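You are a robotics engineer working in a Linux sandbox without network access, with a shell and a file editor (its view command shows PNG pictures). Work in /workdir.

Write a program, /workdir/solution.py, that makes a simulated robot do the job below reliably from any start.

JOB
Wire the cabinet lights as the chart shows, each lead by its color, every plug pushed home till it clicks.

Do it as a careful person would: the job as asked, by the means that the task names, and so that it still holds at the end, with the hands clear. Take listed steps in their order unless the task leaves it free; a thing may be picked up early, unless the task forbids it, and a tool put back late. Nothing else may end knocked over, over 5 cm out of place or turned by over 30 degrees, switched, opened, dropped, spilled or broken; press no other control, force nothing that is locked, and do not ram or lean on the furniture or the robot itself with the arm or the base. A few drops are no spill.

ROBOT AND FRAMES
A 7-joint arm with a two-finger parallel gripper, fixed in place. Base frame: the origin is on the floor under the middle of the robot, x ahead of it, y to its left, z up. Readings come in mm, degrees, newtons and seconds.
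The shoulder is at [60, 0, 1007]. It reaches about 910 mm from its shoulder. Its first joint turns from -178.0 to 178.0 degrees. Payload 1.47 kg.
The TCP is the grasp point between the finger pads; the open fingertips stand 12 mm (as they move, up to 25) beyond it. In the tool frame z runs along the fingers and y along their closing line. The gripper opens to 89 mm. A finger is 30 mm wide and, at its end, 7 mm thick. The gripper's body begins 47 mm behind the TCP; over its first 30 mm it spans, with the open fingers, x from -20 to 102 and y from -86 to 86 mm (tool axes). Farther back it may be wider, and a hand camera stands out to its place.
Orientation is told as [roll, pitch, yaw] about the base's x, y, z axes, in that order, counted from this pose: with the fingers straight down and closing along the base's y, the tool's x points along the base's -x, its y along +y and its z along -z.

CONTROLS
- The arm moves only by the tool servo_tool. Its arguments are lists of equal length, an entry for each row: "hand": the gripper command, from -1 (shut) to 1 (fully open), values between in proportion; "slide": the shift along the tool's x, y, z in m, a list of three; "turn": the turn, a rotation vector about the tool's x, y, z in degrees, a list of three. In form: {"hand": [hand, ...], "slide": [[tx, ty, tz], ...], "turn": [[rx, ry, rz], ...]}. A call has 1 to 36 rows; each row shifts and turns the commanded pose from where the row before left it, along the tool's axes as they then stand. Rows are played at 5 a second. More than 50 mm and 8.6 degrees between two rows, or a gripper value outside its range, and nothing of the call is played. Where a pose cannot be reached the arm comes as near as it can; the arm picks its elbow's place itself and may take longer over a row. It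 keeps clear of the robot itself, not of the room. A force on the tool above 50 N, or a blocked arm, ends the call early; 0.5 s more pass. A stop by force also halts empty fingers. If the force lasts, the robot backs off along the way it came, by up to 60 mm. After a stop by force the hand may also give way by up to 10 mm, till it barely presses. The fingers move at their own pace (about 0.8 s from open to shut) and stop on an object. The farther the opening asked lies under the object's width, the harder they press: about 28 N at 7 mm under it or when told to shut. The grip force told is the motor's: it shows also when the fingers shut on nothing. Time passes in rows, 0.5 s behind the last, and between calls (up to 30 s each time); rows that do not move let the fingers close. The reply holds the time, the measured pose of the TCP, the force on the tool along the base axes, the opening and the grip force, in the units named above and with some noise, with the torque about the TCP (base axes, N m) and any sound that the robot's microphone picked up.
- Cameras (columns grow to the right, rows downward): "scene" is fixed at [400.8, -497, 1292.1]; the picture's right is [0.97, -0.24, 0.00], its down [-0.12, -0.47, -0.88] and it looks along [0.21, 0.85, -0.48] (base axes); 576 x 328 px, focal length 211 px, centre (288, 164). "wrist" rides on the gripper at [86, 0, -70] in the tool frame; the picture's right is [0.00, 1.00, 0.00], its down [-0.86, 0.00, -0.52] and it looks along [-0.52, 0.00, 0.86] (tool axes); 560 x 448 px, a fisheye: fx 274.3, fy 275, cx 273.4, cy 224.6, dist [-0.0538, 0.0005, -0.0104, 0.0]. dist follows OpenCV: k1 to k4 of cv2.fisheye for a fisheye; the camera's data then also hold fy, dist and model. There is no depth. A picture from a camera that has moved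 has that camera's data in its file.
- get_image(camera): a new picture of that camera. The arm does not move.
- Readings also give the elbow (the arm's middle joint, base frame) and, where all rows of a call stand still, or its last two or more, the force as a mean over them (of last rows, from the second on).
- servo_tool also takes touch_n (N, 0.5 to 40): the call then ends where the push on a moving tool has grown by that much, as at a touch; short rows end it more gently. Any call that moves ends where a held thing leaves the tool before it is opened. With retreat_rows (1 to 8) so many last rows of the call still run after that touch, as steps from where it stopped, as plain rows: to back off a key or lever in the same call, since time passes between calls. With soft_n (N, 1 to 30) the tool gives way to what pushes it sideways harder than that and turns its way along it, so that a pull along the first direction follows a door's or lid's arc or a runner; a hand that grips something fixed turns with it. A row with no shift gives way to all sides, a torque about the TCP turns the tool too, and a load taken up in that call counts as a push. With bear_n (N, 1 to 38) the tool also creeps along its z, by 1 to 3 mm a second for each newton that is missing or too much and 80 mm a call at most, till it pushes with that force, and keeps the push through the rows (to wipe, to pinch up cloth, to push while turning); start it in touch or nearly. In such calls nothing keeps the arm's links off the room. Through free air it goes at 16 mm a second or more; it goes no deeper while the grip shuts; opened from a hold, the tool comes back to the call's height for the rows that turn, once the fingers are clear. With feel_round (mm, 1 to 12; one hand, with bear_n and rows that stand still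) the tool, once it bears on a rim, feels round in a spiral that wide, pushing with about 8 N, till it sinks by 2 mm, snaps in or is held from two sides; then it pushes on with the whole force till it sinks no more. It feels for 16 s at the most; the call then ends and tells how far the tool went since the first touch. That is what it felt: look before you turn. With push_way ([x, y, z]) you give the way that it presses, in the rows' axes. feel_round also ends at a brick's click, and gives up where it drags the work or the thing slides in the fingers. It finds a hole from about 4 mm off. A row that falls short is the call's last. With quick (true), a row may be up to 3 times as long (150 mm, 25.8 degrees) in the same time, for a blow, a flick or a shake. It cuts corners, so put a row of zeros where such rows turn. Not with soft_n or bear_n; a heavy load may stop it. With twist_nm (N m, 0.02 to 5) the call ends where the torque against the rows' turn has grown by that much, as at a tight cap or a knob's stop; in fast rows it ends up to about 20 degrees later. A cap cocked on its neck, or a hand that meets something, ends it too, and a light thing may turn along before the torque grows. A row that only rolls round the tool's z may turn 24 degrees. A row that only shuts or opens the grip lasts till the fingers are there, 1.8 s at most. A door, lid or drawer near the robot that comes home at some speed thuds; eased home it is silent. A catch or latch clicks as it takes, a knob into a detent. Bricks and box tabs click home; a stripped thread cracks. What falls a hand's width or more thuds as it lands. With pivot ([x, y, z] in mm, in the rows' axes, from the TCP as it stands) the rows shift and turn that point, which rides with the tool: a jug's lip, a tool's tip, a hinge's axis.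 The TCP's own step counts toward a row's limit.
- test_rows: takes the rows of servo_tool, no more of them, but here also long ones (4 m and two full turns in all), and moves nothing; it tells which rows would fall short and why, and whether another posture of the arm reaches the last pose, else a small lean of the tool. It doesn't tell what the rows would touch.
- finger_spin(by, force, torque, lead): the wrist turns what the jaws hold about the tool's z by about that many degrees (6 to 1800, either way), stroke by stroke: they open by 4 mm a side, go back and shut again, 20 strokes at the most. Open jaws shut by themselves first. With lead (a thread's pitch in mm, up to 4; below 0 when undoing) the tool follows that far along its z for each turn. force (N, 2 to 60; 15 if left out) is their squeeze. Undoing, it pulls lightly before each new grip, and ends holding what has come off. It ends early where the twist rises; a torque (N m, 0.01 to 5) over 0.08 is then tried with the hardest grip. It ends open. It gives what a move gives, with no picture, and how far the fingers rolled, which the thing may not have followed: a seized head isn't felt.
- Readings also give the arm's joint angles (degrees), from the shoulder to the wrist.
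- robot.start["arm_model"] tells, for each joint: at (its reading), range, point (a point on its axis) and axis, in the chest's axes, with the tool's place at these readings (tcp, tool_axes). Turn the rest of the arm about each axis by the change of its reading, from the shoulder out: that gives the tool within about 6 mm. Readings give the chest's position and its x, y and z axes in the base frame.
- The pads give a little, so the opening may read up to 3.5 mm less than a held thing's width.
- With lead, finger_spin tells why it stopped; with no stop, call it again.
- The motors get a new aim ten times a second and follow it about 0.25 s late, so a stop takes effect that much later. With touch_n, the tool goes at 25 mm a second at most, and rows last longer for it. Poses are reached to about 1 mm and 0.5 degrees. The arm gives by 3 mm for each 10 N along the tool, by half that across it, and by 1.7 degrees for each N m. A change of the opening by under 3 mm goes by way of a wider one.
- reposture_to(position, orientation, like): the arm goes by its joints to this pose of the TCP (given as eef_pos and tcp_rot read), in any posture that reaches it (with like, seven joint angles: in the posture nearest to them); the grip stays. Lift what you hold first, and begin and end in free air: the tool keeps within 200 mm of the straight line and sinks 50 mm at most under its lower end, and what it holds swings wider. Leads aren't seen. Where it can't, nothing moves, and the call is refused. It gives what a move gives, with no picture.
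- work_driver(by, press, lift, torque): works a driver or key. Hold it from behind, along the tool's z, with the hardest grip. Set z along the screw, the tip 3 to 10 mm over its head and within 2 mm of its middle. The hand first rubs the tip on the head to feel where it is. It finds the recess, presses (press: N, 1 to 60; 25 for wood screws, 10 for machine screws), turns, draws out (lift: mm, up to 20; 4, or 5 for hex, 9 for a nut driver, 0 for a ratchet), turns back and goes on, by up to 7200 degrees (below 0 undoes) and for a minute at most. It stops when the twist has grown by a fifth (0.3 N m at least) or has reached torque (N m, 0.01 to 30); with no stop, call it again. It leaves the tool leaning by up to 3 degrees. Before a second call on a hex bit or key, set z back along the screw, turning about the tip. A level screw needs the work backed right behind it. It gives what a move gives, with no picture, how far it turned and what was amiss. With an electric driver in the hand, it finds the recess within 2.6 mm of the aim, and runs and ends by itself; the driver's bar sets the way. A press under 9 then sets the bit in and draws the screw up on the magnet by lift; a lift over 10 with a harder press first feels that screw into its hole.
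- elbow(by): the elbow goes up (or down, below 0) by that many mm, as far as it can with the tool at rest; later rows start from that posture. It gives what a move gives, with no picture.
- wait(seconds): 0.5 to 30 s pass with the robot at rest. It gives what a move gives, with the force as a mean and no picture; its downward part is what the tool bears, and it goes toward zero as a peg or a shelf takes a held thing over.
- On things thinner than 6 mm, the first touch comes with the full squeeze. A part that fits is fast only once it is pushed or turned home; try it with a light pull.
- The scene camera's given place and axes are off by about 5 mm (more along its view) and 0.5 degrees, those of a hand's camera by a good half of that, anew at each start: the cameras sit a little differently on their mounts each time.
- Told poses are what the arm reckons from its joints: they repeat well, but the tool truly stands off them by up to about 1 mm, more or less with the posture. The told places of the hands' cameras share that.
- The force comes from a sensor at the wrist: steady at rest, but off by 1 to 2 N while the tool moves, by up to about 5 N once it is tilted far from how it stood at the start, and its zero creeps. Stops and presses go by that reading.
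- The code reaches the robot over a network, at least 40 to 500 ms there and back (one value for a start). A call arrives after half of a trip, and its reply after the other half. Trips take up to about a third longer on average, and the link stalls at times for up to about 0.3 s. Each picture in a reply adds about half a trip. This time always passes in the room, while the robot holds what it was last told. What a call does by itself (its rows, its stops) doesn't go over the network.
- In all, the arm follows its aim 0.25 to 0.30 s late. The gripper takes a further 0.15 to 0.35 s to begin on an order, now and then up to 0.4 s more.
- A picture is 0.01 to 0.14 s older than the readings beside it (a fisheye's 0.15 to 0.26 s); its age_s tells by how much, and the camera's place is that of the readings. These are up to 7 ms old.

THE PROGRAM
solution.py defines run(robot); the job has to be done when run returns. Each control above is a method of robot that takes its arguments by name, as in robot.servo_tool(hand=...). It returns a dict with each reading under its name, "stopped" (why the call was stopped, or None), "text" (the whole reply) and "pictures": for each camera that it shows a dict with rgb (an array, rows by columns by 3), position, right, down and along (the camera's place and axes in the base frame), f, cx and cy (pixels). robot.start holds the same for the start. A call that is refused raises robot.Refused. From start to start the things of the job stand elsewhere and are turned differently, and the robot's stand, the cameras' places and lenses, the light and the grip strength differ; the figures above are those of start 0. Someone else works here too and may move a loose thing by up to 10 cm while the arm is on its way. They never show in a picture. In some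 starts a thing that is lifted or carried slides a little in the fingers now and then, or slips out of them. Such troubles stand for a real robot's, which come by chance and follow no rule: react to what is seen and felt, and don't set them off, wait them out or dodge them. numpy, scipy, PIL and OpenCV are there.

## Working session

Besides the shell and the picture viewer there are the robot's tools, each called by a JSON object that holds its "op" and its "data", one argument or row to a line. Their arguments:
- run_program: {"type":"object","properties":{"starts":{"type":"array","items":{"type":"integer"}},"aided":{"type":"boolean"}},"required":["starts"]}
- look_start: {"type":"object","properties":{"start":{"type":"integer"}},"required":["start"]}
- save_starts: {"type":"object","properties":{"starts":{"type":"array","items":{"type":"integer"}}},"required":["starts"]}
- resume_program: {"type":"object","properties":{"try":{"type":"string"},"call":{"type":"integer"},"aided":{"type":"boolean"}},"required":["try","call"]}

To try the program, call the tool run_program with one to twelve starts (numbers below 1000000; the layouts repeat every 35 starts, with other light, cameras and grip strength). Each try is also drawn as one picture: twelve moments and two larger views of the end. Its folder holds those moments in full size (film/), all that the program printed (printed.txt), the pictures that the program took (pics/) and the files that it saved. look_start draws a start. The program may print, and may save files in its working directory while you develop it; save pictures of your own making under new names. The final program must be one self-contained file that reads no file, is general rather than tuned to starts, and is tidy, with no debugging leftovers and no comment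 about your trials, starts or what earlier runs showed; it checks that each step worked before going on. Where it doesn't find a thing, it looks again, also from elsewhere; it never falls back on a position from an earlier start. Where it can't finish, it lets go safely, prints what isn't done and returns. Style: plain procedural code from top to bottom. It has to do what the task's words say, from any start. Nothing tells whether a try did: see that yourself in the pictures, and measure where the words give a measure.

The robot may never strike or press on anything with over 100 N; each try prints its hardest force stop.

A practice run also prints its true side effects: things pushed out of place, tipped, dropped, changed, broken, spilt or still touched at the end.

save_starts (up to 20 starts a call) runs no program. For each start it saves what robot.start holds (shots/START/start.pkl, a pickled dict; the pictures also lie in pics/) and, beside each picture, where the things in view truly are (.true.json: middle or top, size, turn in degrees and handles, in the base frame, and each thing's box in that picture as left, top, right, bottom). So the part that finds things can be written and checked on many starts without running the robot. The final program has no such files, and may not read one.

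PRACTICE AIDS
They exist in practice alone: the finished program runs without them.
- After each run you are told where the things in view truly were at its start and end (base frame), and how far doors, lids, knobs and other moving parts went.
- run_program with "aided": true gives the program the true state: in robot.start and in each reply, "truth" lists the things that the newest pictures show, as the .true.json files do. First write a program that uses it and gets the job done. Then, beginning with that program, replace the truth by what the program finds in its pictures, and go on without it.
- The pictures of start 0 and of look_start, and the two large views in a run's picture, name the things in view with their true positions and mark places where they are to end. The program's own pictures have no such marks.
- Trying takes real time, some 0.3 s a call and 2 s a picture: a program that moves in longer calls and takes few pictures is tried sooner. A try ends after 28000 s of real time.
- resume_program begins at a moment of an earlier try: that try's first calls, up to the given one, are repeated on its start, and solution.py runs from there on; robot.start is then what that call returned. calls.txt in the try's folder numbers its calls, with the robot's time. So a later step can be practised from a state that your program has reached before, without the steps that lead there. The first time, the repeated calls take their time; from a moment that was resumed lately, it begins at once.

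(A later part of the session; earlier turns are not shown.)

View /workdir/tmp/show.png

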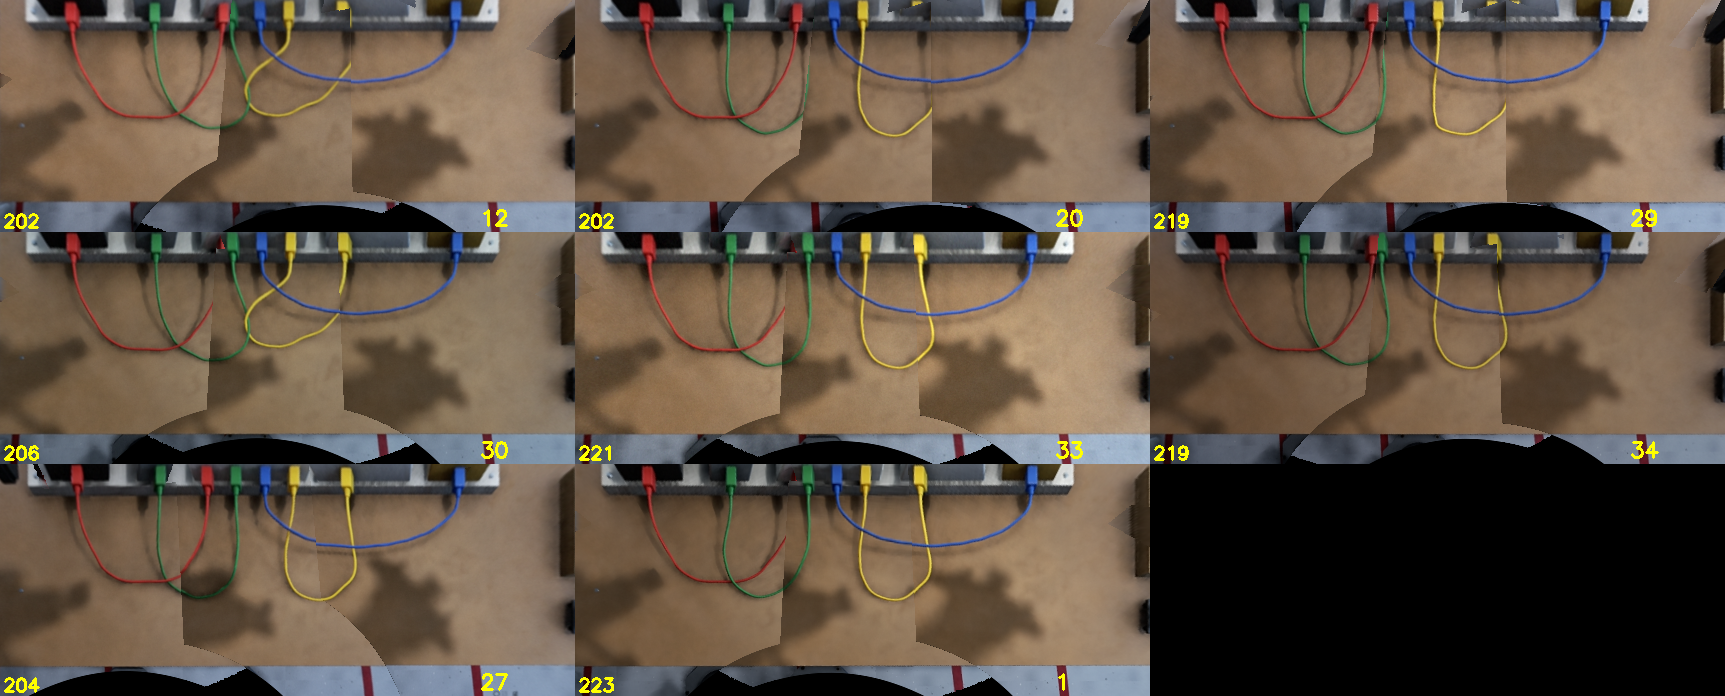

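```bash
cd /workdir && sed -n '/^\[19\]/,/^\[34\]/p' runs/011_start33/log.txt | cut -c1-260; echo ...; sed -n '/^\[82\]/,/^\[96\]/p' runs/011_start33/log.txt | cut -c1-260; grep -h stopped runs/011_start12/log.txt | cut -c1-250
```

```text
[19]   . servo 8  t=34.6 [ 300.  -141.   189.7] [0.1, -3.1, -4.7] F [0.1 0.  0. ] w 88.9 0.1 j -107 -141 
[20] survey b(266,-49,-9,0.82) b(397,-71,-12,0.80) g(-50,-123,3,0.85) g(82,-118,4,0.86) r(-208,-110,35,0.85) r(-317,-187,36,0.85) y(42,-143,21,0.84) y(166,-94,19,0.80)
[20] jobs driver OUT:0.0 hub POWER:1.7 sensor OUT:0.4 hub SENSOR:1.2 hub BAR:1.2 bar IN:0.2 hub SPOT:7.1 spot IN:4.2
[21]   . servo 17  t=39.8 [-258.7 -161.7  116. ] [0.0, -3.2, 52.6] F [0.5 0.4 0. ] w 22.0 0.0 j -91 -125 {'out of reach': 'row 14 (row 14: joint 1 at its end (1 is at the shoulder); short by 28'}
[22] job red driver OUT 1 {1: np.float64(-8.4317696975601), -1: np.float64(-16.404410713357407)} True
[23]   . servo 6  t=42.0 [-259.3 -162.2  115.2] [0.0, -3.3, 53.2] F [0.1 0.  0.1] w 22.0 0.0 j -90 -125 {'out of reach': 'row 1 (row 1: joint 1 at its end (1 is at the shoulder); short by 17.0'}
[24] plug red [-315.2 -188.3    9.9] 35.92 -3.82 0.87 lean 3
[25]   . servo 23 {'touch_n': 3} t=44.8 [-262.9 -164.7  108.4] [0.1, -3.5, 56.6] F [0.1 0.  0.2] w 22.0 0.1 j -90 -127 {'out of reach': 'row 4 (row 4: joint 1 at its end (1 is at the shoulder); short by 3.0 '}
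[25] PICK FAILED
[26]   . servo 1  t=45.9 [-262.7 -164.7  108.5] [0.1, -3.5, 56.6] F [0.2 0.1 0.1] w 22.0 0.0 j -90 -127 
[27]   . servo 2  t=47.8 [-262.7 -164.7  108.5] [0.1, -3.5, 56.6] F [0.1 0.  0.1] w 24.0 0.0 j -90 -127 
[28]   . servo 1  t=48.9 [-262.7 -165.2  118.3] [0.1, -3.5, 56.6] F [0.3 0.1 0.1] w 24.0 0.1 j -88 -127 
[29]   . servo 4  t=50.7 [-220.4 -140.2  190. ] [0.1, -3.1, 47.9] F [0.4 0.2 0. ] w 88.9 0.2 j -83 -127 
[31]   . servo 8  t=54.7 [  40.4 -140.2  189.7] [-0.1, -3.0, 18.8] F [0.1 0.1 0.1] w 88.9 0.2 j -81 -126 
[33]   . servo 8  t=58.4 [ 299.5 -139.7  189.8] [0.1, -3.0, -4.6] F [-0.1  0.1  0.2] w 88.9 0.1 j -92 -137 
[34] survey b(266,-49,-9,0.82) b(397,-71,-13,0.78) g(-50,-123,3,0.86) g(82,-118,4,0.86) r(-209,-111,35,0.85) r(-317,-188,36,0.85) y(42,-143,21,0.83) y(164,-93,21,0.77)
...
[82] plug green [  76.6 -114.3    7.9] -23.5 -5.79 0.88 lean 3
[83]   . servo 10 {'touch_n': 3} t=162.1 [  73.8 -120.7   30.7] [0.1, -2.9, 21.6] F [ 0.  -0.1  0.5] w 22.0 0.0 j -35 166 
[84]   . servo 2  t=163.8 [  73.8 -120.7   31. ] [0.1, -3.0, 21.6] F [0.1 0.  0.5] w 14.1 22.4 j -35 166 
[85]   . servo 12 {'touch_n': 5} t=167.2 [  74.4 -119.9   88.2] [-0.3, -2.8, 21.5] F [0.1 0.1 0.1] w 14.1 22.0 j -39 170 
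[87]   . servo 12 {'touch_n': 5} t=173.5 [-19.9 -49.4  88.7] [-0.2, -3.1, 44.8] F [ 0.2 -0.1  0.2] w 14.1 21.8 j -30 160 
[88]   . servo 7 {'touch_n': 5} t=175.8 [-20.  -38.6  60.4] [-0.1, -3.1, 44.8] F [0.  0.  0.2] w 14.1 21.7 j -29 159 
[90]   . servo 15 {'touch_n': 22} t=180.0 [-19.4 -22.4  60.5] [-0.1, -2.8, 44.8] F [ 0.4  2.5 -1. ] w 14.1 21.8 j -28 159 {'stopped': 'row 13: the force on the tool changed by as much as was asked; the com'}
[90] depth [ 0.6 -2.6  0.5] False
[90] FEEL
[91]   . servo 3 {'bear_n': 22, 'feel_round': 6} t=198.5 [-17.6 -18.5  61.2] [4.0, 0.4, 45.0] F [ 0.1 -1.3  0. ] w 14.1 21.5 j -26 158 {'stopped': 'row 3: it sank and bears again, or is held from two sides; the command', 'the tool wen': [3.8, 1.3, 0.4], 'heard
[92]   . servo 1  t=199.6 [-17.6 -18.5  61.2] [4.0, 0.4, 45.0] F [ 0.3 -1.  -0.4] w 14.1 21.8 j -26 158 
[93]   . servo 2  t=201.3 [-17.6 -18.5  61.2] [4.0, 0.4, 45.0] F [ 0.  -0.1  0.2] w 24.0 0.1 j -26 158 
[94]   . servo 3  t=202.9 [-17.7 -18.7 104.8] [4.0, 0.4, 45.0] F [0.  0.  0.3] w 24.0 0.1 j -27 159 
[95]   . servo 8  t=205.4 [-219.8 -140.   190.4] [-0.1, -2.8, 71.9] F [0.3 0.3 0.4] w 88.4 0.0 j -22 164 
[97]   . servo 8  t=209.3 [  39.8 -139.   189.9] [0.0, -3.0, 42.9] F [ 0.1 -0.1  0.2] w 88.4 0.0 j -34 162 
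[99]   . servo 8  t=213.0 [ 299.6 -139.3  188.7] [0.1, -2.6, 19.5] F [0.1 0.1 0.5] w 88.4 0.0 j -40 154 
[100] survey b(266,-49,-9,0.82) b(397,-70,-12,0.79) r(-317,-187,36,0.86) r(-209,-111,36,0.85) y(39,-143,19,0.81)
[100] jobs driver OUT:0.7 hub POWER:1.1 hub BAR:0.0 hub SPOT:5.9 spot IN:4.0
[101]   . servo 8  t=216.7 [  45.3 -119.   107.3] [0.0, -3.2, 42.9] F [0.2 0.1 0.2] w 21.6 0.1 j -33 155 
[102] job yellow hub BAR -1 {-1: np.float64(13.246953934721873), 1: np.float64(-33.446099173990454)} True
[103]   . servo 5  t=219.5 [  42.3 -149.9   75.4] [0.2, -2.9, 64.0] F [0.3 0.1 0.3] w 21.6 0.0 j -29 133 
[104] plug yellow [  40.1 -145.1   10.6] 18.88 -4.98 0.85 lean 3
[105]   . servo 10 {'touch_n': 3} t=223.5 [  43.4 -152.    30.3] [0.2, -2.9, 64.0] F [0.1 0.1 0.3] w 21.6 0.1 j -27 128 
[106]   . servo 2  t=225.3 [  43.4 -152.    30.7] [0.2, -2.9, 64.0] F [0.  0.  0.7] w 14.1 22.4 j -27 128 
[107]   . servo 12 {'touch_n': 5} t=228.8 [  41.5 -151.7   88.2] [-0.3, -3.1, 64.0] F [ 0.3 -0.1  0.2] w 14.1 22.0 j -32 134 
[109]   . servo 11 {'touch_n': 5} t=234.7 [ 59.1 -46.   87.8] [-0.2, -3.2, 44.9] F [ 0.4 -0.1  0. ] w 14.1 21.4 j -30 152 
[110]   . servo 7 {'touch_n': 5} t=237.0 [ 60.7 -34.5  60. ] [-0.1, -3.0, 44.9] F [0.4 0.1 0.1] w 14.1 21.7 j -29 151 
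[112]   . servo 13 {'touch_n': 22} t=241.1 [ 60.9 -21.5  59.6] [0.1, -2.4, 44.9] F [ 0.  -1.1 -0.2] w 14.1 21.6 j -28 152 {'stopped': 'row 12: the force on the tool changed by as much as was asked; the com', 'heard': 'snap'}
[112] depth [ 0.9 -1.7 -0.1] True
[113]   . servo 1  t=242.2 [ 60.8 -21.7  59.4] [-0.1, -2.9, 44.9] F [ 0.8 -2.5  0.4] w 14.1 22.1 j -28 152 
[114]   . servo 2  t=244.0 [ 60.5 -21.1  59.7] [-0.1, -2.8, 44.9] F [ 0.1 -0.2  0.1] w 24.0 0.1 j -28 152 
[115]   . servo 3  t=245.5 [ 60.4 -21.4 105.1] [-0.1, -2.8, 44.9] F [0.1 0.  0.2] w 24.0 0.0 j -30 153 
[116]   . servo 9  t=248.2 [ 300.  -140.9  188.8] [0.1, -2.9, 19.4] F [ 0.1 -0.1 -0.3] w 88.9 0.1 j -39 154 
[118]   . servo 8  t=252.0 [  39.3 -139.7  189.6] [0.1, -3.2, 42.9] F [0.5 0.2 0.1] w 88.9 0.0 j -35 162 
[120]   . servo 8  t=255.6 [-219.5 -139.6  190. ] [-0.1, -3.1, 71.6] F [0.6 0.1 0.2] w 88.9 0.0 j -19 165 
[121] survey b(266,-49,-9,0.82) b(397,-71,-12,0.79) r(-209,-111,35,0.85) r(-317,-187,36,0.85)
[121] jobs driver OUT:0.7 hub POWER:1.1 hub SPOT:1.9 spot IN:0.0
[122]   . servo 17  t=261.1 [413.2 -50.4 107.7] [0.1, -21.1, 16.8] F [0.2 0.4 0.3] w 22.4 0.1 j -29 151 
[123] job blue spot IN -1 {-1: np.float64(30.574450997106595), 1: np.float64(-33.138129291108186)} True
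[124]   . servo 5  t=264.0 [394.1 -81.5  74.5] [0.3, -15.0, 35.3] F [0.4 0.3 0.2] w 22.4 0.1 j -24 131 
[125] plug blue [396.4 -69.8   6.6] -9.75 -2.02 0.89 lean 15
[126]   . servo 9 {'touch_n': 3} t=267.9 [394.7 -81.1  29.9] [0.3, -15.0, 35.3] F [0.2 0.1 0.2] w 22.4 0.1 j -23 130 
[127]   . servo 2  t=269.9 [394.8 -80.9  29.8] [-0.2, -15.0, 35.4] F [0.5 0.1 0.2] w 14.1 22.3 j -23 130 
[128]   . servo 12 {'touch_n': 5} t=273.1 [394.5 -81.9  87.9] [-0.2, -15.0, 35.4] F [ 0.2  0.4 -0.2] w 14.1 22.0 j -24 131 
[130]   . servo 9 {'touch_n': 5} t=278.1 [319.7 -50.7  87.7] [0.1, -15.0, 44.7] F [0.4 0.1 0. ] w 14.1 21.9 j -24 126 
[131]   . servo 7 {'touch_n': 5} t=280.3 [320.4 -39.   58.8] [0.1, -15.0, 44.7] F [0.2 0.4 0.2] w 14.1 21.3 j -23 126 
[133]   . servo 13 {'touch_n': 22} t=284.7 [321.1 -22.9  59.2] [0.5, -14.1, 45.1] F [ 0.1 -1.   0. ] w 14.1 22.1 j -23 129 {'stopped': 'row 13: the force on the tool changed by as much as was asked; the com', 'heard': 'snap'}
[133] depth [1.1 1.6 0.4] True
[134]   . servo 1  t=285.8 [321.1 -22.9  59.2] [0.5, -14.1, 45.1] F [-0.1 -0.7  0.2] w 14.1 21.3 j -23 129 
[135]   . servo 2  t=288.1 [321.  -23.2  58.3] [0.5, -14.1, 45.1] F [0.2 0.1 0.4] w 24.0 0.1 j -23 129 
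[136]   . servo 3  t=289.6 [321.3 -23.2 104.8] [0.5, -14.1, 45.1] F [ 0.1 -0.1 -0.3] w 24.0 0.1 j -24 131 
[137]   . servo 6  t=291.7 [ 299.9 -139.3  189.6] [0.0, -3.0, 19.4] F [0.2 0.2 0. ] w 88.9 0.1 j -37 155 
[139]   . servo 8  t=295.4 [  39.8 -139.2  190.6] [-0.2, -3.0, 42.8] F [ 0.4 -0.1  0.3] w 88.9 0.1 j -33 163 
[141]   . servo 8  t=299.1 [-220.7 -139.5  189.5] [0.0, -2.9, 71.6] F [0.4 0.  0.3] w 88.9 0.1 j -17 165 
[142] survey b(266,-48,-10,0.82) r(-209,-111,35,0.84) r(-317,-187,36,0.85)
[142] jobs driver OUT:0.7 hub POWER:1.1 hub SPOT:0.0
[143]   . servo 14  t=304.3 [279.3 -25.9 107.2] [0.0, -2.7, 26.5] F [0.2 0.1 0.1] w 22.0 0.0 j -28 159 
[144] job blue hub SPOT -1 {-1: np.float64(9.714463956018932), 1: np.float64(-21.31141635097316)} True
[145]   . servo 4  t=306.8 [264.4 -53.9  75.3] [0.0, -2.9, 35.7] F [0.4 0.1 0.1] w 22.0 0.0 j -27 146 
[146] plug blue [265.7 -49.6   9.3] -9.77 -7.54 0.87 lean 3
[147]   . servo 10 {'touch_n': 3} t=310.8 [264.6 -56.   30.1] [0.0, -2.9, 35.2] F [0.3 0.  0.3] w 22.0 0.0 j -26 146 
[148]   . servo 2  t=312.5 [264.6 -56.1  30. ] [0.0, -2.9, 35.2] F [ 0.4 -0.1  0.2] w 14.1 22.0 j -26 146 
[149]   . servo 12 {'touch_n': 5} t=315.8 [265.  -57.   89.8] [-0.1, -2.9, 35.2] F [0.4 0.1 0. ] w 14.1 22.0 j -27 147 
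[151]   . servo 25 {'touch_n': 5} t=327.1 [ 19.2 -45.4  88.2] [-0.2, -3.3, 45.1] F [ 0.5 -0.1  0.1] w 14.1 21.7 j -28 156 
[152]   . servo 7 {'touch_n': 5} t=329.5 [ 21.2 -35.   58.8] [-0.2, -3.3, 45.0] F [0.6 0.1 0.1] w 14.1 21.4 j -26 156 
[154]   . servo 14 {'touch_n': 22} t=333.9 [ 20.9 -19.6  59. ] [0.4, -2.0, 44.8] F [ 0.8 -0.6 -0.2] w 14.1 22.1 j -26 157 {'stopped': 'row 14: the force on the tool changed by as much as was asked; the com', 'heard': 'snap'}
[154] depth [0.9 0.2 0. ] True
[155]   . servo 1  t=334.9 [ 20.9 -19.6  59. ] [0.4, -2.0, 44.8] F [ 0.7  0.  -0.4] w 14.1 21.3 j -26 157 
[156]   . servo 2  t=336.7 [ 20.9 -19.6  59. ] [0.4, -2.0, 44.8] F [ 0.4 -0.2  0.2] w 24.0 0.1 j -26 157 
[157]   . servo 3  t=338.3 [ 21.3 -19.8 104.7] [0.4, -2.0, 44.8] F [ 0.5  0.2 -0.3] w 24.0 0.1 j -27 158 
[158]   . servo 9  t=341.1 [-220.  -140.2  189.8] [-0.2, -2.9, 71.9] F [0.3 0.  0. ] w 88.4 0.0 j -21 164 
[160]   . servo 8  t=345.0 [  40.1 -140.   188.9] [0.0, -3.3, 43.0] F [0.3 0.  0.1] w 88.4 0.0 j -33 162 
[162]   . servo 8  t=348.5 [ 300.1 -140.4  188.9] [0.0, -2.9, 19.3] F [ 0.3  0.  -0.1] w 88.4 0.0 j -39 154 
[163] survey r(-209,-111,35,0.85) r(-317,-187,36,0.85)
[163] jobs driver OUT:0.7 hub POWER:1.1
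[164]   . servo 17  t=354.0 [-328.2 -164.9  107.7] [0.1, -2.9, 83.6] F [ 0.3  0.1 -0.1] w 22.0 0.0 j -15 162 
[165] job red driver OUT -1 {-1: np.float64(-16.404410713357407), 1: np.float64(-8.546631230111359)} True
[166]   . servo 3  t=356.5 [-284.3 -250.3  190.1] [0.1, -3.0, 83.6] F [ 0.4 -0.3  0.1] w 22.0 0.0 j -16 169 
[167]   . repos 0  t=364.1 [-285.2 -250.2  190. ] [-0.1, 0.0, 51.9] F [ 0.4 -0.1  0.2] w 22.0 0.1 j -4 -160 
[168]   . servo 6  t=366.2 [-312.9 -193.    75.4] [-0.1, -3.0, 80.3] F [ 0.4 -0.1  0.1] w 22.0 0.1 j 36 -175 
[169] plug red [-316.4 -187.7    8.4] 35.86 -8.61 0.87 lean 3
[170]   . servo 10 {'touch_n': 3} t=370.3 [-312.9 -193.4   30.8] [-0.1, -3.1, 80.7] F [ 0.4 -0.1  0.4] w 22.0 0.0 j 35 -170 
[171]   . servo 2  t=372.2 [-312.6 -193.4   30.7] [-0.1, -3.1, 80.7] F [ 0.4 -0.1  0.3] w 14.1 22.1 j 35 -170 
[172]   . servo 12 {'touch_n': 5} t=375.7 [-312.4 -193.1   88.7] [0.4, -3.1, 80.7] F [0.3 0.  0. ] w 14.1 21.2 j 42 -176 
[174]   . servo 16 {'touch_n': 5} t=383.4 [-270.4  -45.2   88.4] [-0.1, -2.7, 45.2] F [ 0.2 -0.1  0.1] w 14.1 22.4 j 28 -149 
[175]   . servo 7 {'touch_n': 5} t=385.7 [-270.2  -35.    59.5] [0.2, -3.0, 44.9] F [0.2 0.1 0.1] w 14.1 21.7 j 27 -149 
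[177]   . servo 14 {'touch_n': 22} t=390.0 [-269.2  -19.6   59.7] [0.0, -2.5, 44.9] F [ 1.4 -3.5  1.5] w 14.1 21.6 j 26 -150 {'stopped': 'row 13: the force on the tool changed by as much as was asked; the com', 'heard': 'snap'}
[177] depth [0.8 0.2 0. ] True
[178]   . servo 1  t=391.2 [-269.3  -19.8   59.5] [-0.2, -3.0, 44.9] F [ 1.8 -3.7  2. ] w 14.1 22.3 j 26 -150 
[179]   . servo 2  t=393.4 [-269.2  -19.9   59.5] [-0.1, -3.1, 44.9] F [ 0.4 -0.3  0. ] w 24.0 0.0 j 26 -150 
[180]   . servo 3  t=394.9 [-270.2  -20.1  104.3] [-0.1, -3.1, 44.9] F [ 0.2 -0.1  0. ] w 24.0 0.1 j 28 -150 
[181]   . servo 6  t=397.1 [-220.7 -139.5  189.8] [0.0, -3.0, 47.8] F [0.3 0.  0.2] w 88.4 0.0 j 37 -161 
[183]   . servo 8  t=400.6 [  39.8 -139.5  190.1] [0.0, -3.0, 19.1] F [0.4 0.1 0.2] w 88.4 0.0 j 24 -164 
[185]   . servo 8  t=404.4 [ 299.9 -139.6  190.1] [0.1, -3.0, -4.5] F [0.3 0.1 0.4] w 88.4 0.0 j 12 -164 
[186] survey r(-209,-111,35,0.85)
[186] jobs hub POWER:0.2
[187]   . servo 14  t=409.1 [-214.6  -85.8  106.6] [0.0, -2.9, 45.7] F [ 0.4 -0.1  0. ] w 22.0 0.0 j 31 -155 
[188] job red hub POWER 1 {1: np.float64(-22.42919226039814), -1: np.float64(2.448110998218013)} True
[189]   . servo 4  t=411.7 [-184.9 -214.   189.1] [0.0, -3.2, 45.7] F [ 0.3 -0.4 -0.4] w 22.0 0.1 j 37 -171 
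[190]   . repos 0  t=419.3 [-184.8 -214.2  189.9] [-0.2, 0.1, 78.0] F [ 0.4 -0.1  0.2] w 22.0 0.0 j 26 159 
[191]   . servo 6  t=421.4 [-205.3 -116.6   75.2] [0.1, -3.0, 80.3] F [0.4 0.  0. ] w 22.0 0.1 j 19 164 
[192] plug red [-208.8 -111.7    8.5] 35.02 -2.59 0.88 lean 3
[193]   . servo 9 {'touch_n': 3} t=425.4 [-204.9 -117.9   30.9] [0.1, -3.0, 79.8] F [ 0.1 -0.3  0.2] w 22.0 0.1 j 17 166 
[194]   . servo 2  t=427.2 [-205.6 -117.1   30.7] [0.1, -3.0, 79.8] F [ 0.2 -0.2  0.1] w 14.1 21.8 j 17 166 
[195]   . servo 12 {'touch_n': 5} t=430.6 [-204.8 -117.3   88.6] [0.0, -3.1, 79.8] F [ 0.4 -0.1 -0.2] w 14.1 21.8 j 19 163 
[197]   . servo 17 {'touch_n': 5} t=438.7 [-60.1 -45.8  88.9] [0.1, -3.1, 45.3] F [ 0.1 -0.1 -0.1] w 14.1 21.7 j -4 175 
[198]   . servo 7 {'touch_n': 5} t=441.2 [-59.9 -34.8  60. ] [0.0, -3.1, 44.8] F [ 0.4 -0.4  0.3] w 14.1 21.9 j -9 173 
[200]   . servo 14 {'touch_n': 22} t=445.6 [-59.4 -19.2  59.7] [0.1, -2.2, 44.8] F [ 0.2 -1.5  0.3] w 14.1 21.4 j -9 173 {'stopped': 'row 14: the force on the tool changed by as much as was asked; the com', 'heard': 'snap'}
[200] depth [0.6 0.6 0. ] True
[201]   . servo 1  t=446.7 [-59.4 -19.2  59.7] [0.1, -2.2, 44.8] F [ 0.3 -0.7 -0.1] w 14.1 22.0 j -9 173 
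[202]   . servo 2  t=448.4 [-59.4 -19.2  59.7] [0.1, -2.2, 44.8] F [ 0.1 -0.3  0. ] w 24.0 0.0 j -9 173 
[203]   . servo 3  t=450.0 [-59.4 -19.1 104.4] [0.0, -2.2, 44.8] F [ 0.2 -0.5  0. ] w 24.0 0.1 j -10 173 
[204]   . servo 7  t=452.3 [-277.3   -0.2  136.1] [0.0, -2.8, 73.3] F [ 0.2 -0.4  0.2] w 88.9 0.0 j -2 167 
[205] gap red -270.0 -1.5 0.85
[206]   . servo 5  t=455.0 [-157.3    0.1  136. ] [0.0, -2.9, 63.1] F [0.3 0.  0.3] w 88.9 0.0 j -5 166 
[207] gap green -155.0 -1.25 0.87
[208]   . servo 5  t=457.8 [-58.8   0.3 135.7] [-0.1, -3.0, 54.7] F [ 0.4 -0.2  0.1] w 88.9 0.0 j -8 164 
[209] gap red -60.0 -0.25 0.87
[210]   . servo 3  t=460.0 [-17.5   0.4 135.5] [0.1, -2.9, 50.8] F [ 0.3 -0.1  0.1] w 88.9 0.0 j -10 164 
[211] gap green -20.0 -0.5 0.86
[212]   . servo 3  t=462.2 [ 24.3  -0.2 135.9] [0.1, -2.9, 47.4] F [ 0.2 -0.1  0.1] w 88.9 0.1 j -11 163 
[213] gap blue 20.0 -1.0 0.83
[214]   . servo 3  t=464.3 [ 65.9  -0.6 136.3] [0.3, -3.3, 43.6] F [ 0.3 -0.1  0.1] w 88.9 0.0 j -12 163 
[215] gap yellow 60.0 0.25 0.83
[216]   . servo 5  t=467.0 [174.6  -2.2 135.7] [0.0, -3.1, 34.8] F [0.3 0.  0. ] w 88.9 0.0 j -14 162 
[217] gap yellow 165.0 0.0 0.83
[218]   . servo 6  t=470.0 [333.8  -4.7 136.6] [0.2, -14.9, 23.5] F [ 0.1 -0.1  0.3] w 88.9 0.1 j -14 161 
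[219] gap blue 320.0 -1.5 0.85
[220]   . servo 6  t=472.9 [ 299.2 -139.9  190.3] [-0.1, -3.1, 19.5] F [0.3 0.  0.2] w 88.9 0.0 j -20 161 
[222]   . servo 8  t=477.0 [  39.8 -140.3  189. ] [-0.3, -2.9, 42.7] F [ 0.1 -0.3  0.2] w 88.9 0.1 j -12 166 
[224]   . servo 8  t=480.3 [-219.6 -139.3  190. ] [0.0, -2.9, 71.8] F [ 0.1 -0.3  0.1] w 88.9 0.1 j 3 168 
[225] survey y(36,-15,4,0.59)
[226]   . servo 5  t=483.4 [   0.2 -139.8  200.3] [0.2, -3.1, 47.2] F [-0.1 -0.2  0.1] w 88.9 0.0 j -8 166 
[32]   . servo 13 {'touch_n': 22} t=50.9 [-269.8  -19.4   59.7] [-0.6, -2.0, 44.9] F [-0.1 -1.1 -0.2] w 14.0 27.9 j 3 -151 {'stopped': 'row 13: the force on the tool changed by as much as was asked; the com', 'heard': 'snap'}
[53]   . servo 16 {'touch_n': 22} t=84.4 [-154.4  -20.2   59.2] [0.1, -2.2, 44.9] F [ 0.2 -1.3  0.4] w 14.0 28.0 j 0 -163 {'stopped': 'row 16: the force on the tool changed by as much as was asked; the com', 'heard': 'snap'}
[74]   . servo 15 {'touch_n': 22} t=116.7 [-19.4 -19.1  59.2] [0.0, -2.4, 44.8] F [ 0.3 -1.1  0.6] w 14.0 28.3 j 8 -172 {'stopped': 'row 15: the force on the tool changed by as much as was asked; the com', 'heard': 'snap'}
[95]   . servo 13 {'touch_n': 22} t=153.7 [ 60.8 -19.9  59.6] [0.0, -1.9, 45.2] F [-0.4 -1.5  0.6] w 14.0 28.1 j 23 -174 {'stopped': 'row 13: the force on the tool changed by as much as was asked; the com', 'heard': 'snap'}
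[116]   . servo 14 {'touch_n': 22} t=192.5 [-59.4 -19.7  59.9] [-0.3, -2.2, 45.1] F [ 0.4 -0.7  0.8] w 14.0 27.7 j 27 -158 {'stopped': 'row 14: the force on the tool changed by as much as was asked; the com', 'heard': 'snap'}
[139]   . servo 13 {'touch_n': 22} t=237.9 [165.8 -21.1  59.8] [0.3, -2.1, 45.1] F [-0.1 -1.   0.5] w 14.0 27.7 j -34 146 {'stopped': 'row 13: the force on the tool changed by as much as was asked; the com', 'heard': 'snap'}
[160]   . servo 14 {'touch_n': 22} t=275.9 [320.8 -19.3  59.2] [0.2, -2.1, 45.1] F [-0.  -1.6  0.4] w 14.0 28.3 j -33 135 {'stopped': 'row 14: the force on the tool changed by as much as was asked; the com', 'heard': 'snap'}
[181]   . servo 13 {'touch_n': 22} t=316.7 [ 20.5 -19.6  59.3] [0.1, -2.2, 45.0] F [ 0.8 -1.1  1. ] w 14.0 28.3 j -31 163 {'stopped': 'row 13: the force on the tool changed by as much as was asked; the com', 'heard': 'snap'}
```

```bash
cd /workdir && for r in runs/011_*; do echo "== $r: $(grep -o ' j -\?[0-9]* ' $r/log.txt | head -14 | awk '{printf "%s ",$2}') | min/max $(grep -o ' j -\?[0-9]* ' $r/log.txt | awk '{print $2}' | sort -n | sed -n '1p;$p' | xargs)"; done; sed -n '1,/^\[19\]/p' runs/011_start33/log.txt | cut -c1-250; grep -h "out of reach" runs/011_*/log.txt | cut -c1-250; for r in runs/011_*; do grep -h depth $r/log.txt | sed 's/.*depth//' | xargs; done
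```

```text
== runs/011_start1: 2 -10 14 6 -5 -12 -10 5 -10 -19 3 -1 0 -1  | min/max -22 36
== runs/011_start12: 1 -10 13 10 0 -10 -3 13 -1 -20 9 -3 -2 -2  | min/max -50 44
== runs/011_start20: -23 -33 -12 -13 -23 -24 -19 -6 -18 -37 -5 -14 -12 -12  | min/max -37 115
== runs/011_start27: -41 -54 -30 -24 -17 -9 -9 4 -8 -18 -6 -5 -4 -4  | min/max -54 38
== runs/011_start29: -24 -34 -12 -14 -20 -25 -19 -7 -19 -38 -3 -5 -4 -4  | min/max -38 58
== runs/011_start30: -2 -13 10 3 -9 -13 -10 4 -10 -25 3 -1 -1 -1  | min/max -47 118
== runs/011_start33: -79 -80 -78 -105 -106 -113 -98 -92 -92 -107 -91 -90 -90 -90  | min/max -113 42
== runs/011_start34: -54 -65 -44 -26 -30 -26 -19 -2 -15 -27 -2 -5 -4 -4  | min/max -65 119
[1]   . servo 12  t=3.2 [361.5 359.7 907.6] [0.1, -18.2, 37.9] F [0.2 0.1 0. ] w 88.9 0.2 j -79 -127 
[3]   . servo 7  t=6.2 [486.3 198.8 906.6] [0.0, -17.9, 13.1] F [0.1 0.2 0. ] w 88.9 0.0 j -80 -125 
[5]   . servo 11  t=10.1 [180.9 454.2 907.2] [-0.2, -17.8, 63.1] F [ 0.1 -0.1  0. ] w 88.9 0.1 j -78 -132 
[7]   . servo 7  t=13.6 [374.8 473.9 829.1] [0.1, -12.2, 44.4] F [0.4 0.  0.2] w 88.9 0.1 j -105 -125 
[9]   . servo 7  t=16.6 [515.4 333.1 829.7] [0.1, -12.1, 24.3] F [0.2 0.  0.1] w 88.9 0.1 j -106 -125 
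[11]   . servo 7  t=19.5 [671.4 177.1 829.9] [0.1, -11.9, 4.2] F [0.1 0.  0.1] w 88.9 0.0 j -113 -132 
[12] strip [129.4 685.2 739.8] 44.97 [-1.   0.7  1.2 -0.  -0.1  0.1] 8
[13]   . servo 9  t=23.2 [ -0.4   0.8 259.6] [-0.1, -40.0, 25.4] F [0.1 0.3 0.2] w 88.9 0.1 j -98 -117 
[14] chart [((1, 2, 1, 2, 4, 3, 3, 4), 170), ((1, 1, 2, 2, 4, 3, 3, 4), 1)]
[15]   . servo 8  t=26.8 [-220.3 -139.8  189.9] [0.0, -2.7, 47.9] F [-0.   0.1  0. ] w 88.9 0.0 j -92 -134 
[17]   . servo 8  t=30.6 [  40.  -140.   189.7] [-0.2, -2.8, 18.8] F [-0.1  0.1 -0.1] w 88.9 0.0 j -92 -134 
[19]   . servo 8  t=34.6 [ 300.  -141.   189.7] [0.1, -3.1, -4.7] F [0.1 0.  0. ] w 88.9 0.1 j -107 -141 
[21]   . servo 17  t=39.8 [-258.7 -161.7  116. ] [0.0, -3.2, 52.6] F [0.5 0.4 0. ] w 22.0 0.0 j -91 -125 {'out of reach': 'row 14 (row 14: joint 1 at its end (1 is at the shoulder); short by 28'}
[23]   . servo 6  t=42.0 [-259.3 -162.2  115.2] [0.0, -3.3, 53.2] F [0.1 0.  0.1] w 22.0 0.0 j -90 -125 {'out of reach': 'row 1 (row 1: joint 1 at its end (1 is at the shoulder); short by 17.0'}
[25]   . servo 23 {'touch_n': 3} t=44.8 [-262.9 -164.7  108.4] [0.1, -3.5, 56.6] F [0.1 0.  0.2] w 22.0 0.1 j -90 -127 {'out of reach': 'row 4 (row 4: joint 1 at its end (1 is at the shoulder); short by 3.0 '}
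[-0.3 -0.5 -0.1] True [-0.2 -0.1 -0.2] True [-0.3 0.8 -0.3] True [-0.1 0.8 -0.2] True [-0.3 -0.1 -0.3] True [-0.3 0.7 -0.1] True [-0.4 1.8 0. ] True [-0.3 -0.5 0. ] True
[0.2 0.4 0.3] True [ 0.6 -0.4 0.2] True [0.6 0.7 0.4] True [ 0.8 -0.1 0.4] True [0.6 0.1 0.1] True [ 0.8 -1.3 0.4] True [0.8 0.5 0.4] True [0.5 0.2 0. ] True
[-0.9 0.1 0.3] True [-0.9 0.7 0.3] True [-1.2 1.5 0.1] True [-0.9 0.3 0.3] True [-0.8 1.9 0.5] True [-0.9 -0.2 0.3] True [-0.3 1.4 0.4] True [-0.4 0.6 0.2] True
[-0.9 -0.1 0.2] True [-1. 1.9 0.3] True [-0.6 -0.2 0.5] True [-0.8 -1. 0.2] True [-0.6 1.8 0.1] True [-0.6 0.2 0.2] True [-0.8 -0.1 0.4] True [-0.7 1.1 -0.1] True
[-0.5 1.2 0.2] True [-0.5 1. 0.3] True [-0.4 2.2 0.2] True [-0.2 -0.2 0. ] True [-0.4 0.7 0.3] True [-0. 0.5 0.2] True [ 0.1 0. -0.1] True [ 0. -1.1 -0.1] True
[0.5 1.1 0.6] True [0.7 0.4 0.5] True [ 0.3 -2.1 -0.3] True [0.3 0.8 0.4] True [-0. 0.7 -0.5] True [ 0.4 -2.3 0.5] True [0.3 0.8 0.3] True [0.2 0.1 0.3] True
[0.8 0.5 0.2] True [ 0.7 -0.6 -0.3] True [ 0.6 -2.6 0.5] False [ 0.9 -1.7 -0.1] True [1.1 1.6 0.4] True [0.9 0.2 0. ] True [0.8 0.2 0. ] True [0.6 0.6 0. ] True
[-0.9 0.5 0.1] True [-1.1 0.3 0. ] True [-1. 0.2 0. ] True [-1. 1.3 0.2] True [-0.9 0.9 -0.3] True [-0.7 -1.2 -0.2] True [-0.7 0.7 0.5] True [-1.1 -1.1 -0.2] True
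```

View /workdir/runs/011_start33/film.png

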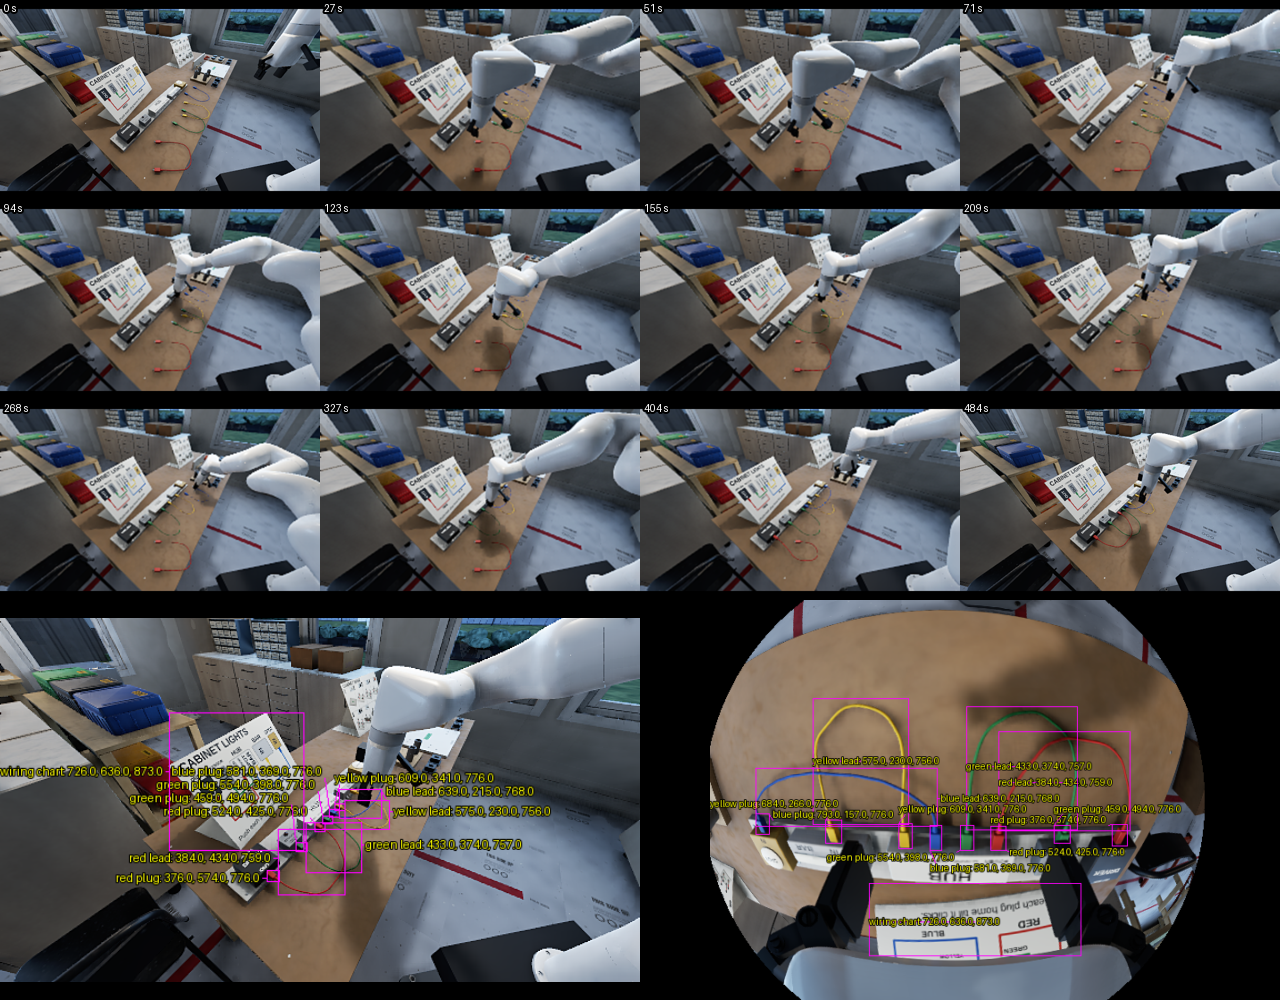

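```bash
cd /workdir && for r in runs/011_start{20,30,34}; do echo == $r; awk '/ job /{job=$0} / j -?[0-9]+ /{match($0,/ j -?[0-9]+ /); j=substr($0,RSTART+3,RLENGTH-4)+0; if(j>70||j<-70){ if(job){print job; job=""}; print substr($0,1,150)}}' $r/log.txt | sed 's/np.float64//g' | head -24; done; cat runs/011_start34/calls.txt | head -5; ls runs/011_start34
```

```text
== runs/011_start20
[127] job yellow bar IN 1 {1: (-10.273759877513072), -1: (-6.814189222277761)} True
[130]   . servo 6  t=219.4 [  91.5 -145.3   75.5] [0.3, -3.2, 34.1] F [-0.  -0.1  0.1] w 21.6 0.2 j 96 144 
[132]   . servo 10 {'touch_n': 3} t=222.7 [  91.5 -146.6   30.8] [0.3, -3.2, 33.7] F [-0.1 -0.4  0.2] w 21.6 0.0 j 104 141 
[133]   . servo 2  t=224.2 [  91.3 -146.6   30.6] [0.3, -3.1, 33.7] F [-0.1  0.   0.6] w 13.9 26.7 j 104 141 
[134]   . servo 12 {'touch_n': 5} t=227.3 [  91.4 -145.1   88.4] [-0.2, -3.1, 33.7] F [-0.  -0.4  0.1] w 13.9 27.1 j 94 145 
[136]   . servo 13 {'touch_n': 5} t=233.1 [165.4 -46.3  88.1] [0.0, -2.9, 44.9] F [ 0.1 -0.2  0. ] w 13.9 26.8 j 107 133 
[137]   . servo 7 {'touch_n': 5} t=235.1 [165.5 -34.8  59.8] [0.0, -3.0, 44.9] F [-0.1 -0.1  0.1] w 13.9 27.2 j 110 133 
[139]   . servo 13 {'touch_n': 22} t=238.4 [164.1 -20.   59.9] [0.4, -2.2, 45.0] F [-0.2 -0.8  0.7] w 13.9 26.9 j 111 134 {'stopped': 'row 13: the for
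[140]   . servo 1  t=239.3 [164.1 -20.   59.9] [0.3, -2.2, 45.0] F [-0.  -0.8  0.2] w 13.9 27.2 j 111 134 
[141]   . servo 2  t=240.8 [164.1 -20.   59.9] [0.3, -2.2, 45.0] F [-0.1 -0.2  0.4] w 24.0 0.1 j 111 134 
[142]   . servo 3  t=242.0 [164.4 -19.7 104.7] [0.4, -2.3, 45.0] F [-0.1  0.4  0.1] w 24.0 0.1 j 107 136 
[143]   . servo 7  t=244.1 [ 299.8 -139.7  190.2] [0.0, -3.0, 29.2] F [-0.3 -0.1 -0.1] w 88.7 0.1 j 90 133 
[145]   . servo 8  t=247.2 [  40.1 -139.6  189.3] [0.1, -2.6, 59.6] F [ 0.1 -0.1  0.4] w 88.7 0.0 j 79 130 
[147]   . servo 8  t=250.0 [-220.4 -140.2  189.5] [-0.2, -3.3, 89.0] F [0.3 0.1 0.3] w 88.7 0.1 j 94 135 
[149]   . servo 15  t=254.3 [319.4 -88.7 107.4] [0.1, -3.0, 29.9] F [0.  0.  0.1] w 21.9 0.0 j 106 133 
[150] job blue spot IN -1 {-1: (-5.892513440205917), 1: (-24.337549459390573)} True
[151]   . servo 5  t=256.5 [ 303.6 -116.6   76. ] [-0.3, -3.0, 12.2] F [-0.1 -0.1  0.3] w 21.9 0.1 j 104 147 
[153]   . servo 10 {'touch_n': 3} t=259.8 [ 303.2 -116.5   30. ] [0.1, -2.9, 12.2] F [-0.1  0.1  0.3] w 21.9 0.0 j 109 145 
[154]   . servo 2  t=261.3 [ 303.2 -116.5   30.1] [0.1, -3.0, 12.2] F [-0.1 -0.5  0.5] w 13.9 27.2 j 109 145 
[155]   . servo 12 {'touch_n': 5} t=264.3 [ 302.9 -117.5   87.9] [0.2, -2.9, 12.2] F [-0.2  0.1 -0.6] w 13.9 27.0 j 102 147 
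[157]   . servo 8 {'touch_n': 5} t=268.1 [319.8 -45.5  88.3] [-0.1, -3.0, 45.0] F [ 0.2  0.2 -0.2] w 13.9 27.1 j 112 122 
[158]   . servo 7 {'touch_n': 5} t=270.2 [319.9 -35.5  59.2] [-0.1, -2.9, 44.9] F [-0.  -0.1  0.1] w 13.9 27.2 j 114 122 
[160]   . servo 14 {'touch_n': 22} t=273.8 [319.7 -18.4  59.5] [0.4, -2.1, 45.3] F [ -7.4 -18.9   6.5] w 13.9 26.1 j 115 124 {'heard': 'snap'}
[161]   . servo 2  t=274.9 [319.7 -18.5  59.4] [0.4, -2.3, 45.3] F [-0.3 -0.7  0. ] w 13.9 27.4 j 115 124 
== runs/011_start30
[131] job yellow bar IN 1 {1: (-23.74704219811244), -1: (-17.494594529754536)} True
[134]   . servo 7  t=241.8 [  85.6 -154.7   75.5] [0.0, -2.8, 5.8] F [-0.6  0.1 -0.3] w 22.3 0.0 j 94 153 
[136]   . servo 10 {'touch_n': 3} t=245.2 [  83.7 -155.4   29.9] [0.0, -2.8, 5.8] F [-0.6  0.3 -0.1] w 22.3 0.1 j 101 151 
[137]   . servo 2  t=246.8 [  83.6 -155.4   29.9] [0.0, -2.8, 5.8] F [-0.3  0.3 -0.1] w 13.9 28.2 j 101 151 
[138]   . servo 12 {'touch_n': 5} t=249.9 [  83.  -156.1   89.4] [0.0, -2.8, 5.8] F [-0.4  0.1 -0.6] w 13.9 27.9 j 92 153 
[140]   . servo 14 {'touch_n': 5} t=256.2 [165.  -46.   88.3] [-0.3, -3.0, 44.7] F [-0.6  0.2 -0.5] w 13.9 27.5 j 106 120 
[141]   . servo 7 {'touch_n': 5} t=258.2 [164.6 -34.9  59.8] [-0.3, -3.0, 44.6] F [-0.6  0.3 -0.5] w 13.9 28.0 j 109 121 
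[143]   . servo 14 {'touch_n': 22} t=261.7 [165.4 -22.1  59.4] [0.3, -2.6, 45.0] F [-0.8 -1.  -0.6] w 13.9 27.3 j 110 122 {'stopped': 'row 13: the for
[144]   . servo 1  t=262.6 [165.1 -22.3  59.2] [-0.1, -3.0, 45.0] F [-0.6  0.1 -3.1] w 13.9 27.9 j 110 122 
[145]   . servo 2  t=264.0 [165.4 -21.9  59.8] [-0.1, -3.0, 45.0] F [-0.6  0.4 -0.2] w 24.0 0.0 j 110 122 
[146]   . servo 3  t=265.2 [165.2 -21.8 105.4] [0.0, -3.0, 45.0] F [-0.5  0.4 -0.5] w 24.0 0.0 j 106 123 
[147]   . servo 7  t=267.3 [ 300.1 -141.3  189.9] [0.3, -3.1, 16.3] F [-0.6  0.5 -0.3] w 88.8 0.0 j 96 135 
[149]   . servo 8  t=270.3 [  39.7 -140.5  189.2] [0.0, -3.4, 41.3] F [-0.6  0.4 -0.1] w 88.8 0.1 j 80 127 
[151]   . servo 8  t=273.5 [-220.4 -139.5  189.2] [-0.4, -2.9, 73.3] F [-0.6  0.4 -0.3] w 88.8 0.0 j 83 131 
[153]   . servo 16  t=277.9 [393.1 -28.5 105.2] [-0.2, -8.9, 16.7] F [-0.6  0.4 -0.1] w 21.6 0.1 j 114 148 
[154] job blue spot IN -1 {-1: (35.407481994023584), 1: (-49.71168466570326)} True
[155]   . servo 7  t=280.4 [377.6 -56.1  75. ] [0.1, -3.1, 54.0] F [-0.6  0.4 -0.1] w 21.6 0.1 j 116 110 
[157]   . servo 9 {'touch_n': 3} t=283.6 [377.8 -56.6  29.6] [0.1, -3.1, 54.0] F [-0.6  0.2  0. ] w 21.6 0.1 j 118 109 
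[158]   . servo 2  t=285.2 [377.4 -56.7  30.5] [0.1, -3.1, 54.0] F [-0.7  0.3 -0.2] w 13.9 28.0 j 118 109 
[159]   . servo 12 {'touch_n': 5} t=288.3 [377.4 -55.9  87.8] [0.0, -3.1, 53.9] F [-0.7  0.3 -0.4] w 13.9 28.0 j 115 110 
[161]   . servo 6 {'touch_n': 5} t=291.4 [320.4 -46.4  88.4] [-0.1, -3.1, 44.9] F [-0.8  0.2 -0.4] w 13.9 28.4 j 114 118 
[162]   . servo 7 {'touch_n': 5} t=293.5 [320.3 -34.   58.9] [0.0, -3.0, 44.9] F [-0.6 -0.  -0.3] w 13.9 27.5 j 116 119 
[164]   . servo 13 {'touch_n': 22} t=297.0 [320.3 -19.   59.8] [0.5, -1.7, 45.0] F [-0.5 -0.2  0.1] w 13.9 27.9 j 116 124 {'stopped': 'row 13: the for
[165]   . servo 1  t=297.9 [320.3 -19.   59.8] [0.5, -1.7, 45.0] F [-0.6 -0.2  0. ] w 13.9 28.0 j 116 124 
== runs/011_start34
[127] job yellow bar IN 1 {1: (-15.05501657157437), -1: (-13.59704281362329)} True
[130]   . servo 7  t=255.2 [ 189.3 -143.8   74.2] [0.1, -2.8, 9.5] F [ 0.2 -0.1  0.2] w 22.1 0.0 j 96 150 
[132]   . servo 9 {'touch_n': 3} t=259.1 [ 187.7 -146.1   30.8] [0.0, -2.8, 9.5] F [0.2 0.2 0.3] w 22.1 0.0 j 102 148 
[133]   . servo 2  t=260.7 [ 187.6 -146.    31. ] [0.0, -2.8, 9.5] F [0.4 0.1 0.3] w 14.0 27.7 j 102 148 
[134]   . servo 12 {'touch_n': 5} t=264.0 [ 187.9 -145.4   88.5] [0.0, -2.9, 9.0] F [0.3 0.3 0.1] w 14.0 28.0 j 94 151 
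[136]   . servo 11 {'touch_n': 5} t=269.5 [164.8 -45.9  88.7] [0.0, -3.1, 45.2] F [-0.3  0.1  0.2] w 14.0 27.8 j 104 126 
[137]   . servo 7 {'touch_n': 5} t=271.8 [164.7 -34.2  59.8] [-0.1, -3.1, 45.3] F [ 0.2 -0.1 -0.1] w 14.0 27.7 j 108 127 
[139]   . servo 13 {'touch_n': 22} t=275.5 [164.3 -21.   59.8] [0.2, -2.3, 44.9] F [-1.7 -4.2  1.1] w 14.0 27.4 j 108 129 {'stopped': 'row 12: the for
[140]   . servo 1  t=276.5 [164.3 -21.3  59.5] [0.2, -2.9, 45.0] F [-1.4 -2.4  0.6] w 14.0 28.5 j 108 128 
[141]   . servo 2  t=278.2 [165.  -20.9  59.7] [0.0, -3.1, 45.0] F [0.1 0.1 0.3] w 24.1 0.0 j 108 128 
[142]   . servo 3  t=279.6 [164.2 -21.3 105.4] [0.0, -3.1, 45.0] F [ 0.4 -0.   0. ] w 24.1 0.0 j 104 130 
[143]   . servo 7  t=281.9 [ 300.2 -140.1  190. ] [0.1, -3.2, 24.6] F [0.4 0.1 0.1] w 88.5 0.0 j 91 132 
[145]   . servo 8  t=285.7 [  40.3 -139.6  189.7] [-0.2, -3.1, 53.2] F [0.3 0.1 0.1] w 88.5 0.0 j 78 127 
[147]   . servo 8  t=289.2 [-220.4 -140.   190.8] [0.0, -2.8, 84.0] F [ 0.4 -0.3 -0.1] w 88.5 0.1 j 90 134 
[149]   . servo 14  t=293.5 [ 290.6 -179.   105.9] [0.3, -3.2, 23.2] F [ 0.2 -0.1  0.3] w 21.6 0.0 j 100 130 
[150] job blue spot IN -1 {-1: (23.4559631581443), 1: (-28.381141401141804)} True
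[151]   . servo 4  t=296.0 [ 275.  -207.3   74.8] [0.0, -2.8, 34.5] F [ 0.3 -0.   0.2] w 21.6 0.1 j 102 116 
[153]   . servo 9 {'touch_n': 3} t=299.6 [ 275.  -207.4   30.4] [0.0, -2.9, 34.0] F [0.2 0.1 0.4] w 21.6 0.1 j 110 113 
[154]   . servo 2  t=301.3 [ 274.8 -207.5   30.5] [0.0, -2.9, 34.0] F [ 0.3 -0.   0.3] w 14.0 27.8 j 110 113 
[155]   . servo 12 {'touch_n': 5} t=304.6 [ 274.  -207.9   88.4] [0.0, -2.9, 34.0] F [ 0.3 -0.  -0.1] w 14.0 28.3 j 99 117 
[157]   . servo 17 {'touch_n': 5} t=312.6 [320.1 -46.6  88.1] [-0.2, -3.3, 44.9] F [ 0.2  0.2 -0.1] w 14.0 28.0 j 116 120 
[158]   . servo 7 {'touch_n': 5} t=315.0 [320.3 -34.6  59.8] [0.1, -3.0, 44.9] F [ 0.4  0.5 -0.1] w 14.0 27.9 j 118 121 
[160]   . servo 13 {'touch_n': 22} t=319.1 [319.3 -19.1  60. ] [0.6, -2.3, 45.0] F [-0.1 -0.9  0.4] w 14.0 28.2 j 119 123 {'stopped': 'row 13: the for
[161]   . servo 1  t=320.2 [319.3 -19.1  60. ] [0.6, -2.3, 45.0] F [ 0.2 -0.6  0.2] w 14.0 27.8 j 119 123 
1 3.1 s servo_tool
2 3.5 s get_image
3 6.0 s servo_tool
4 6.3 s get_image
5 9.6 s servo_tool
calls.txt
film
film.png
log.txt
pics
printed.txt
solution.py
views.pkl
```

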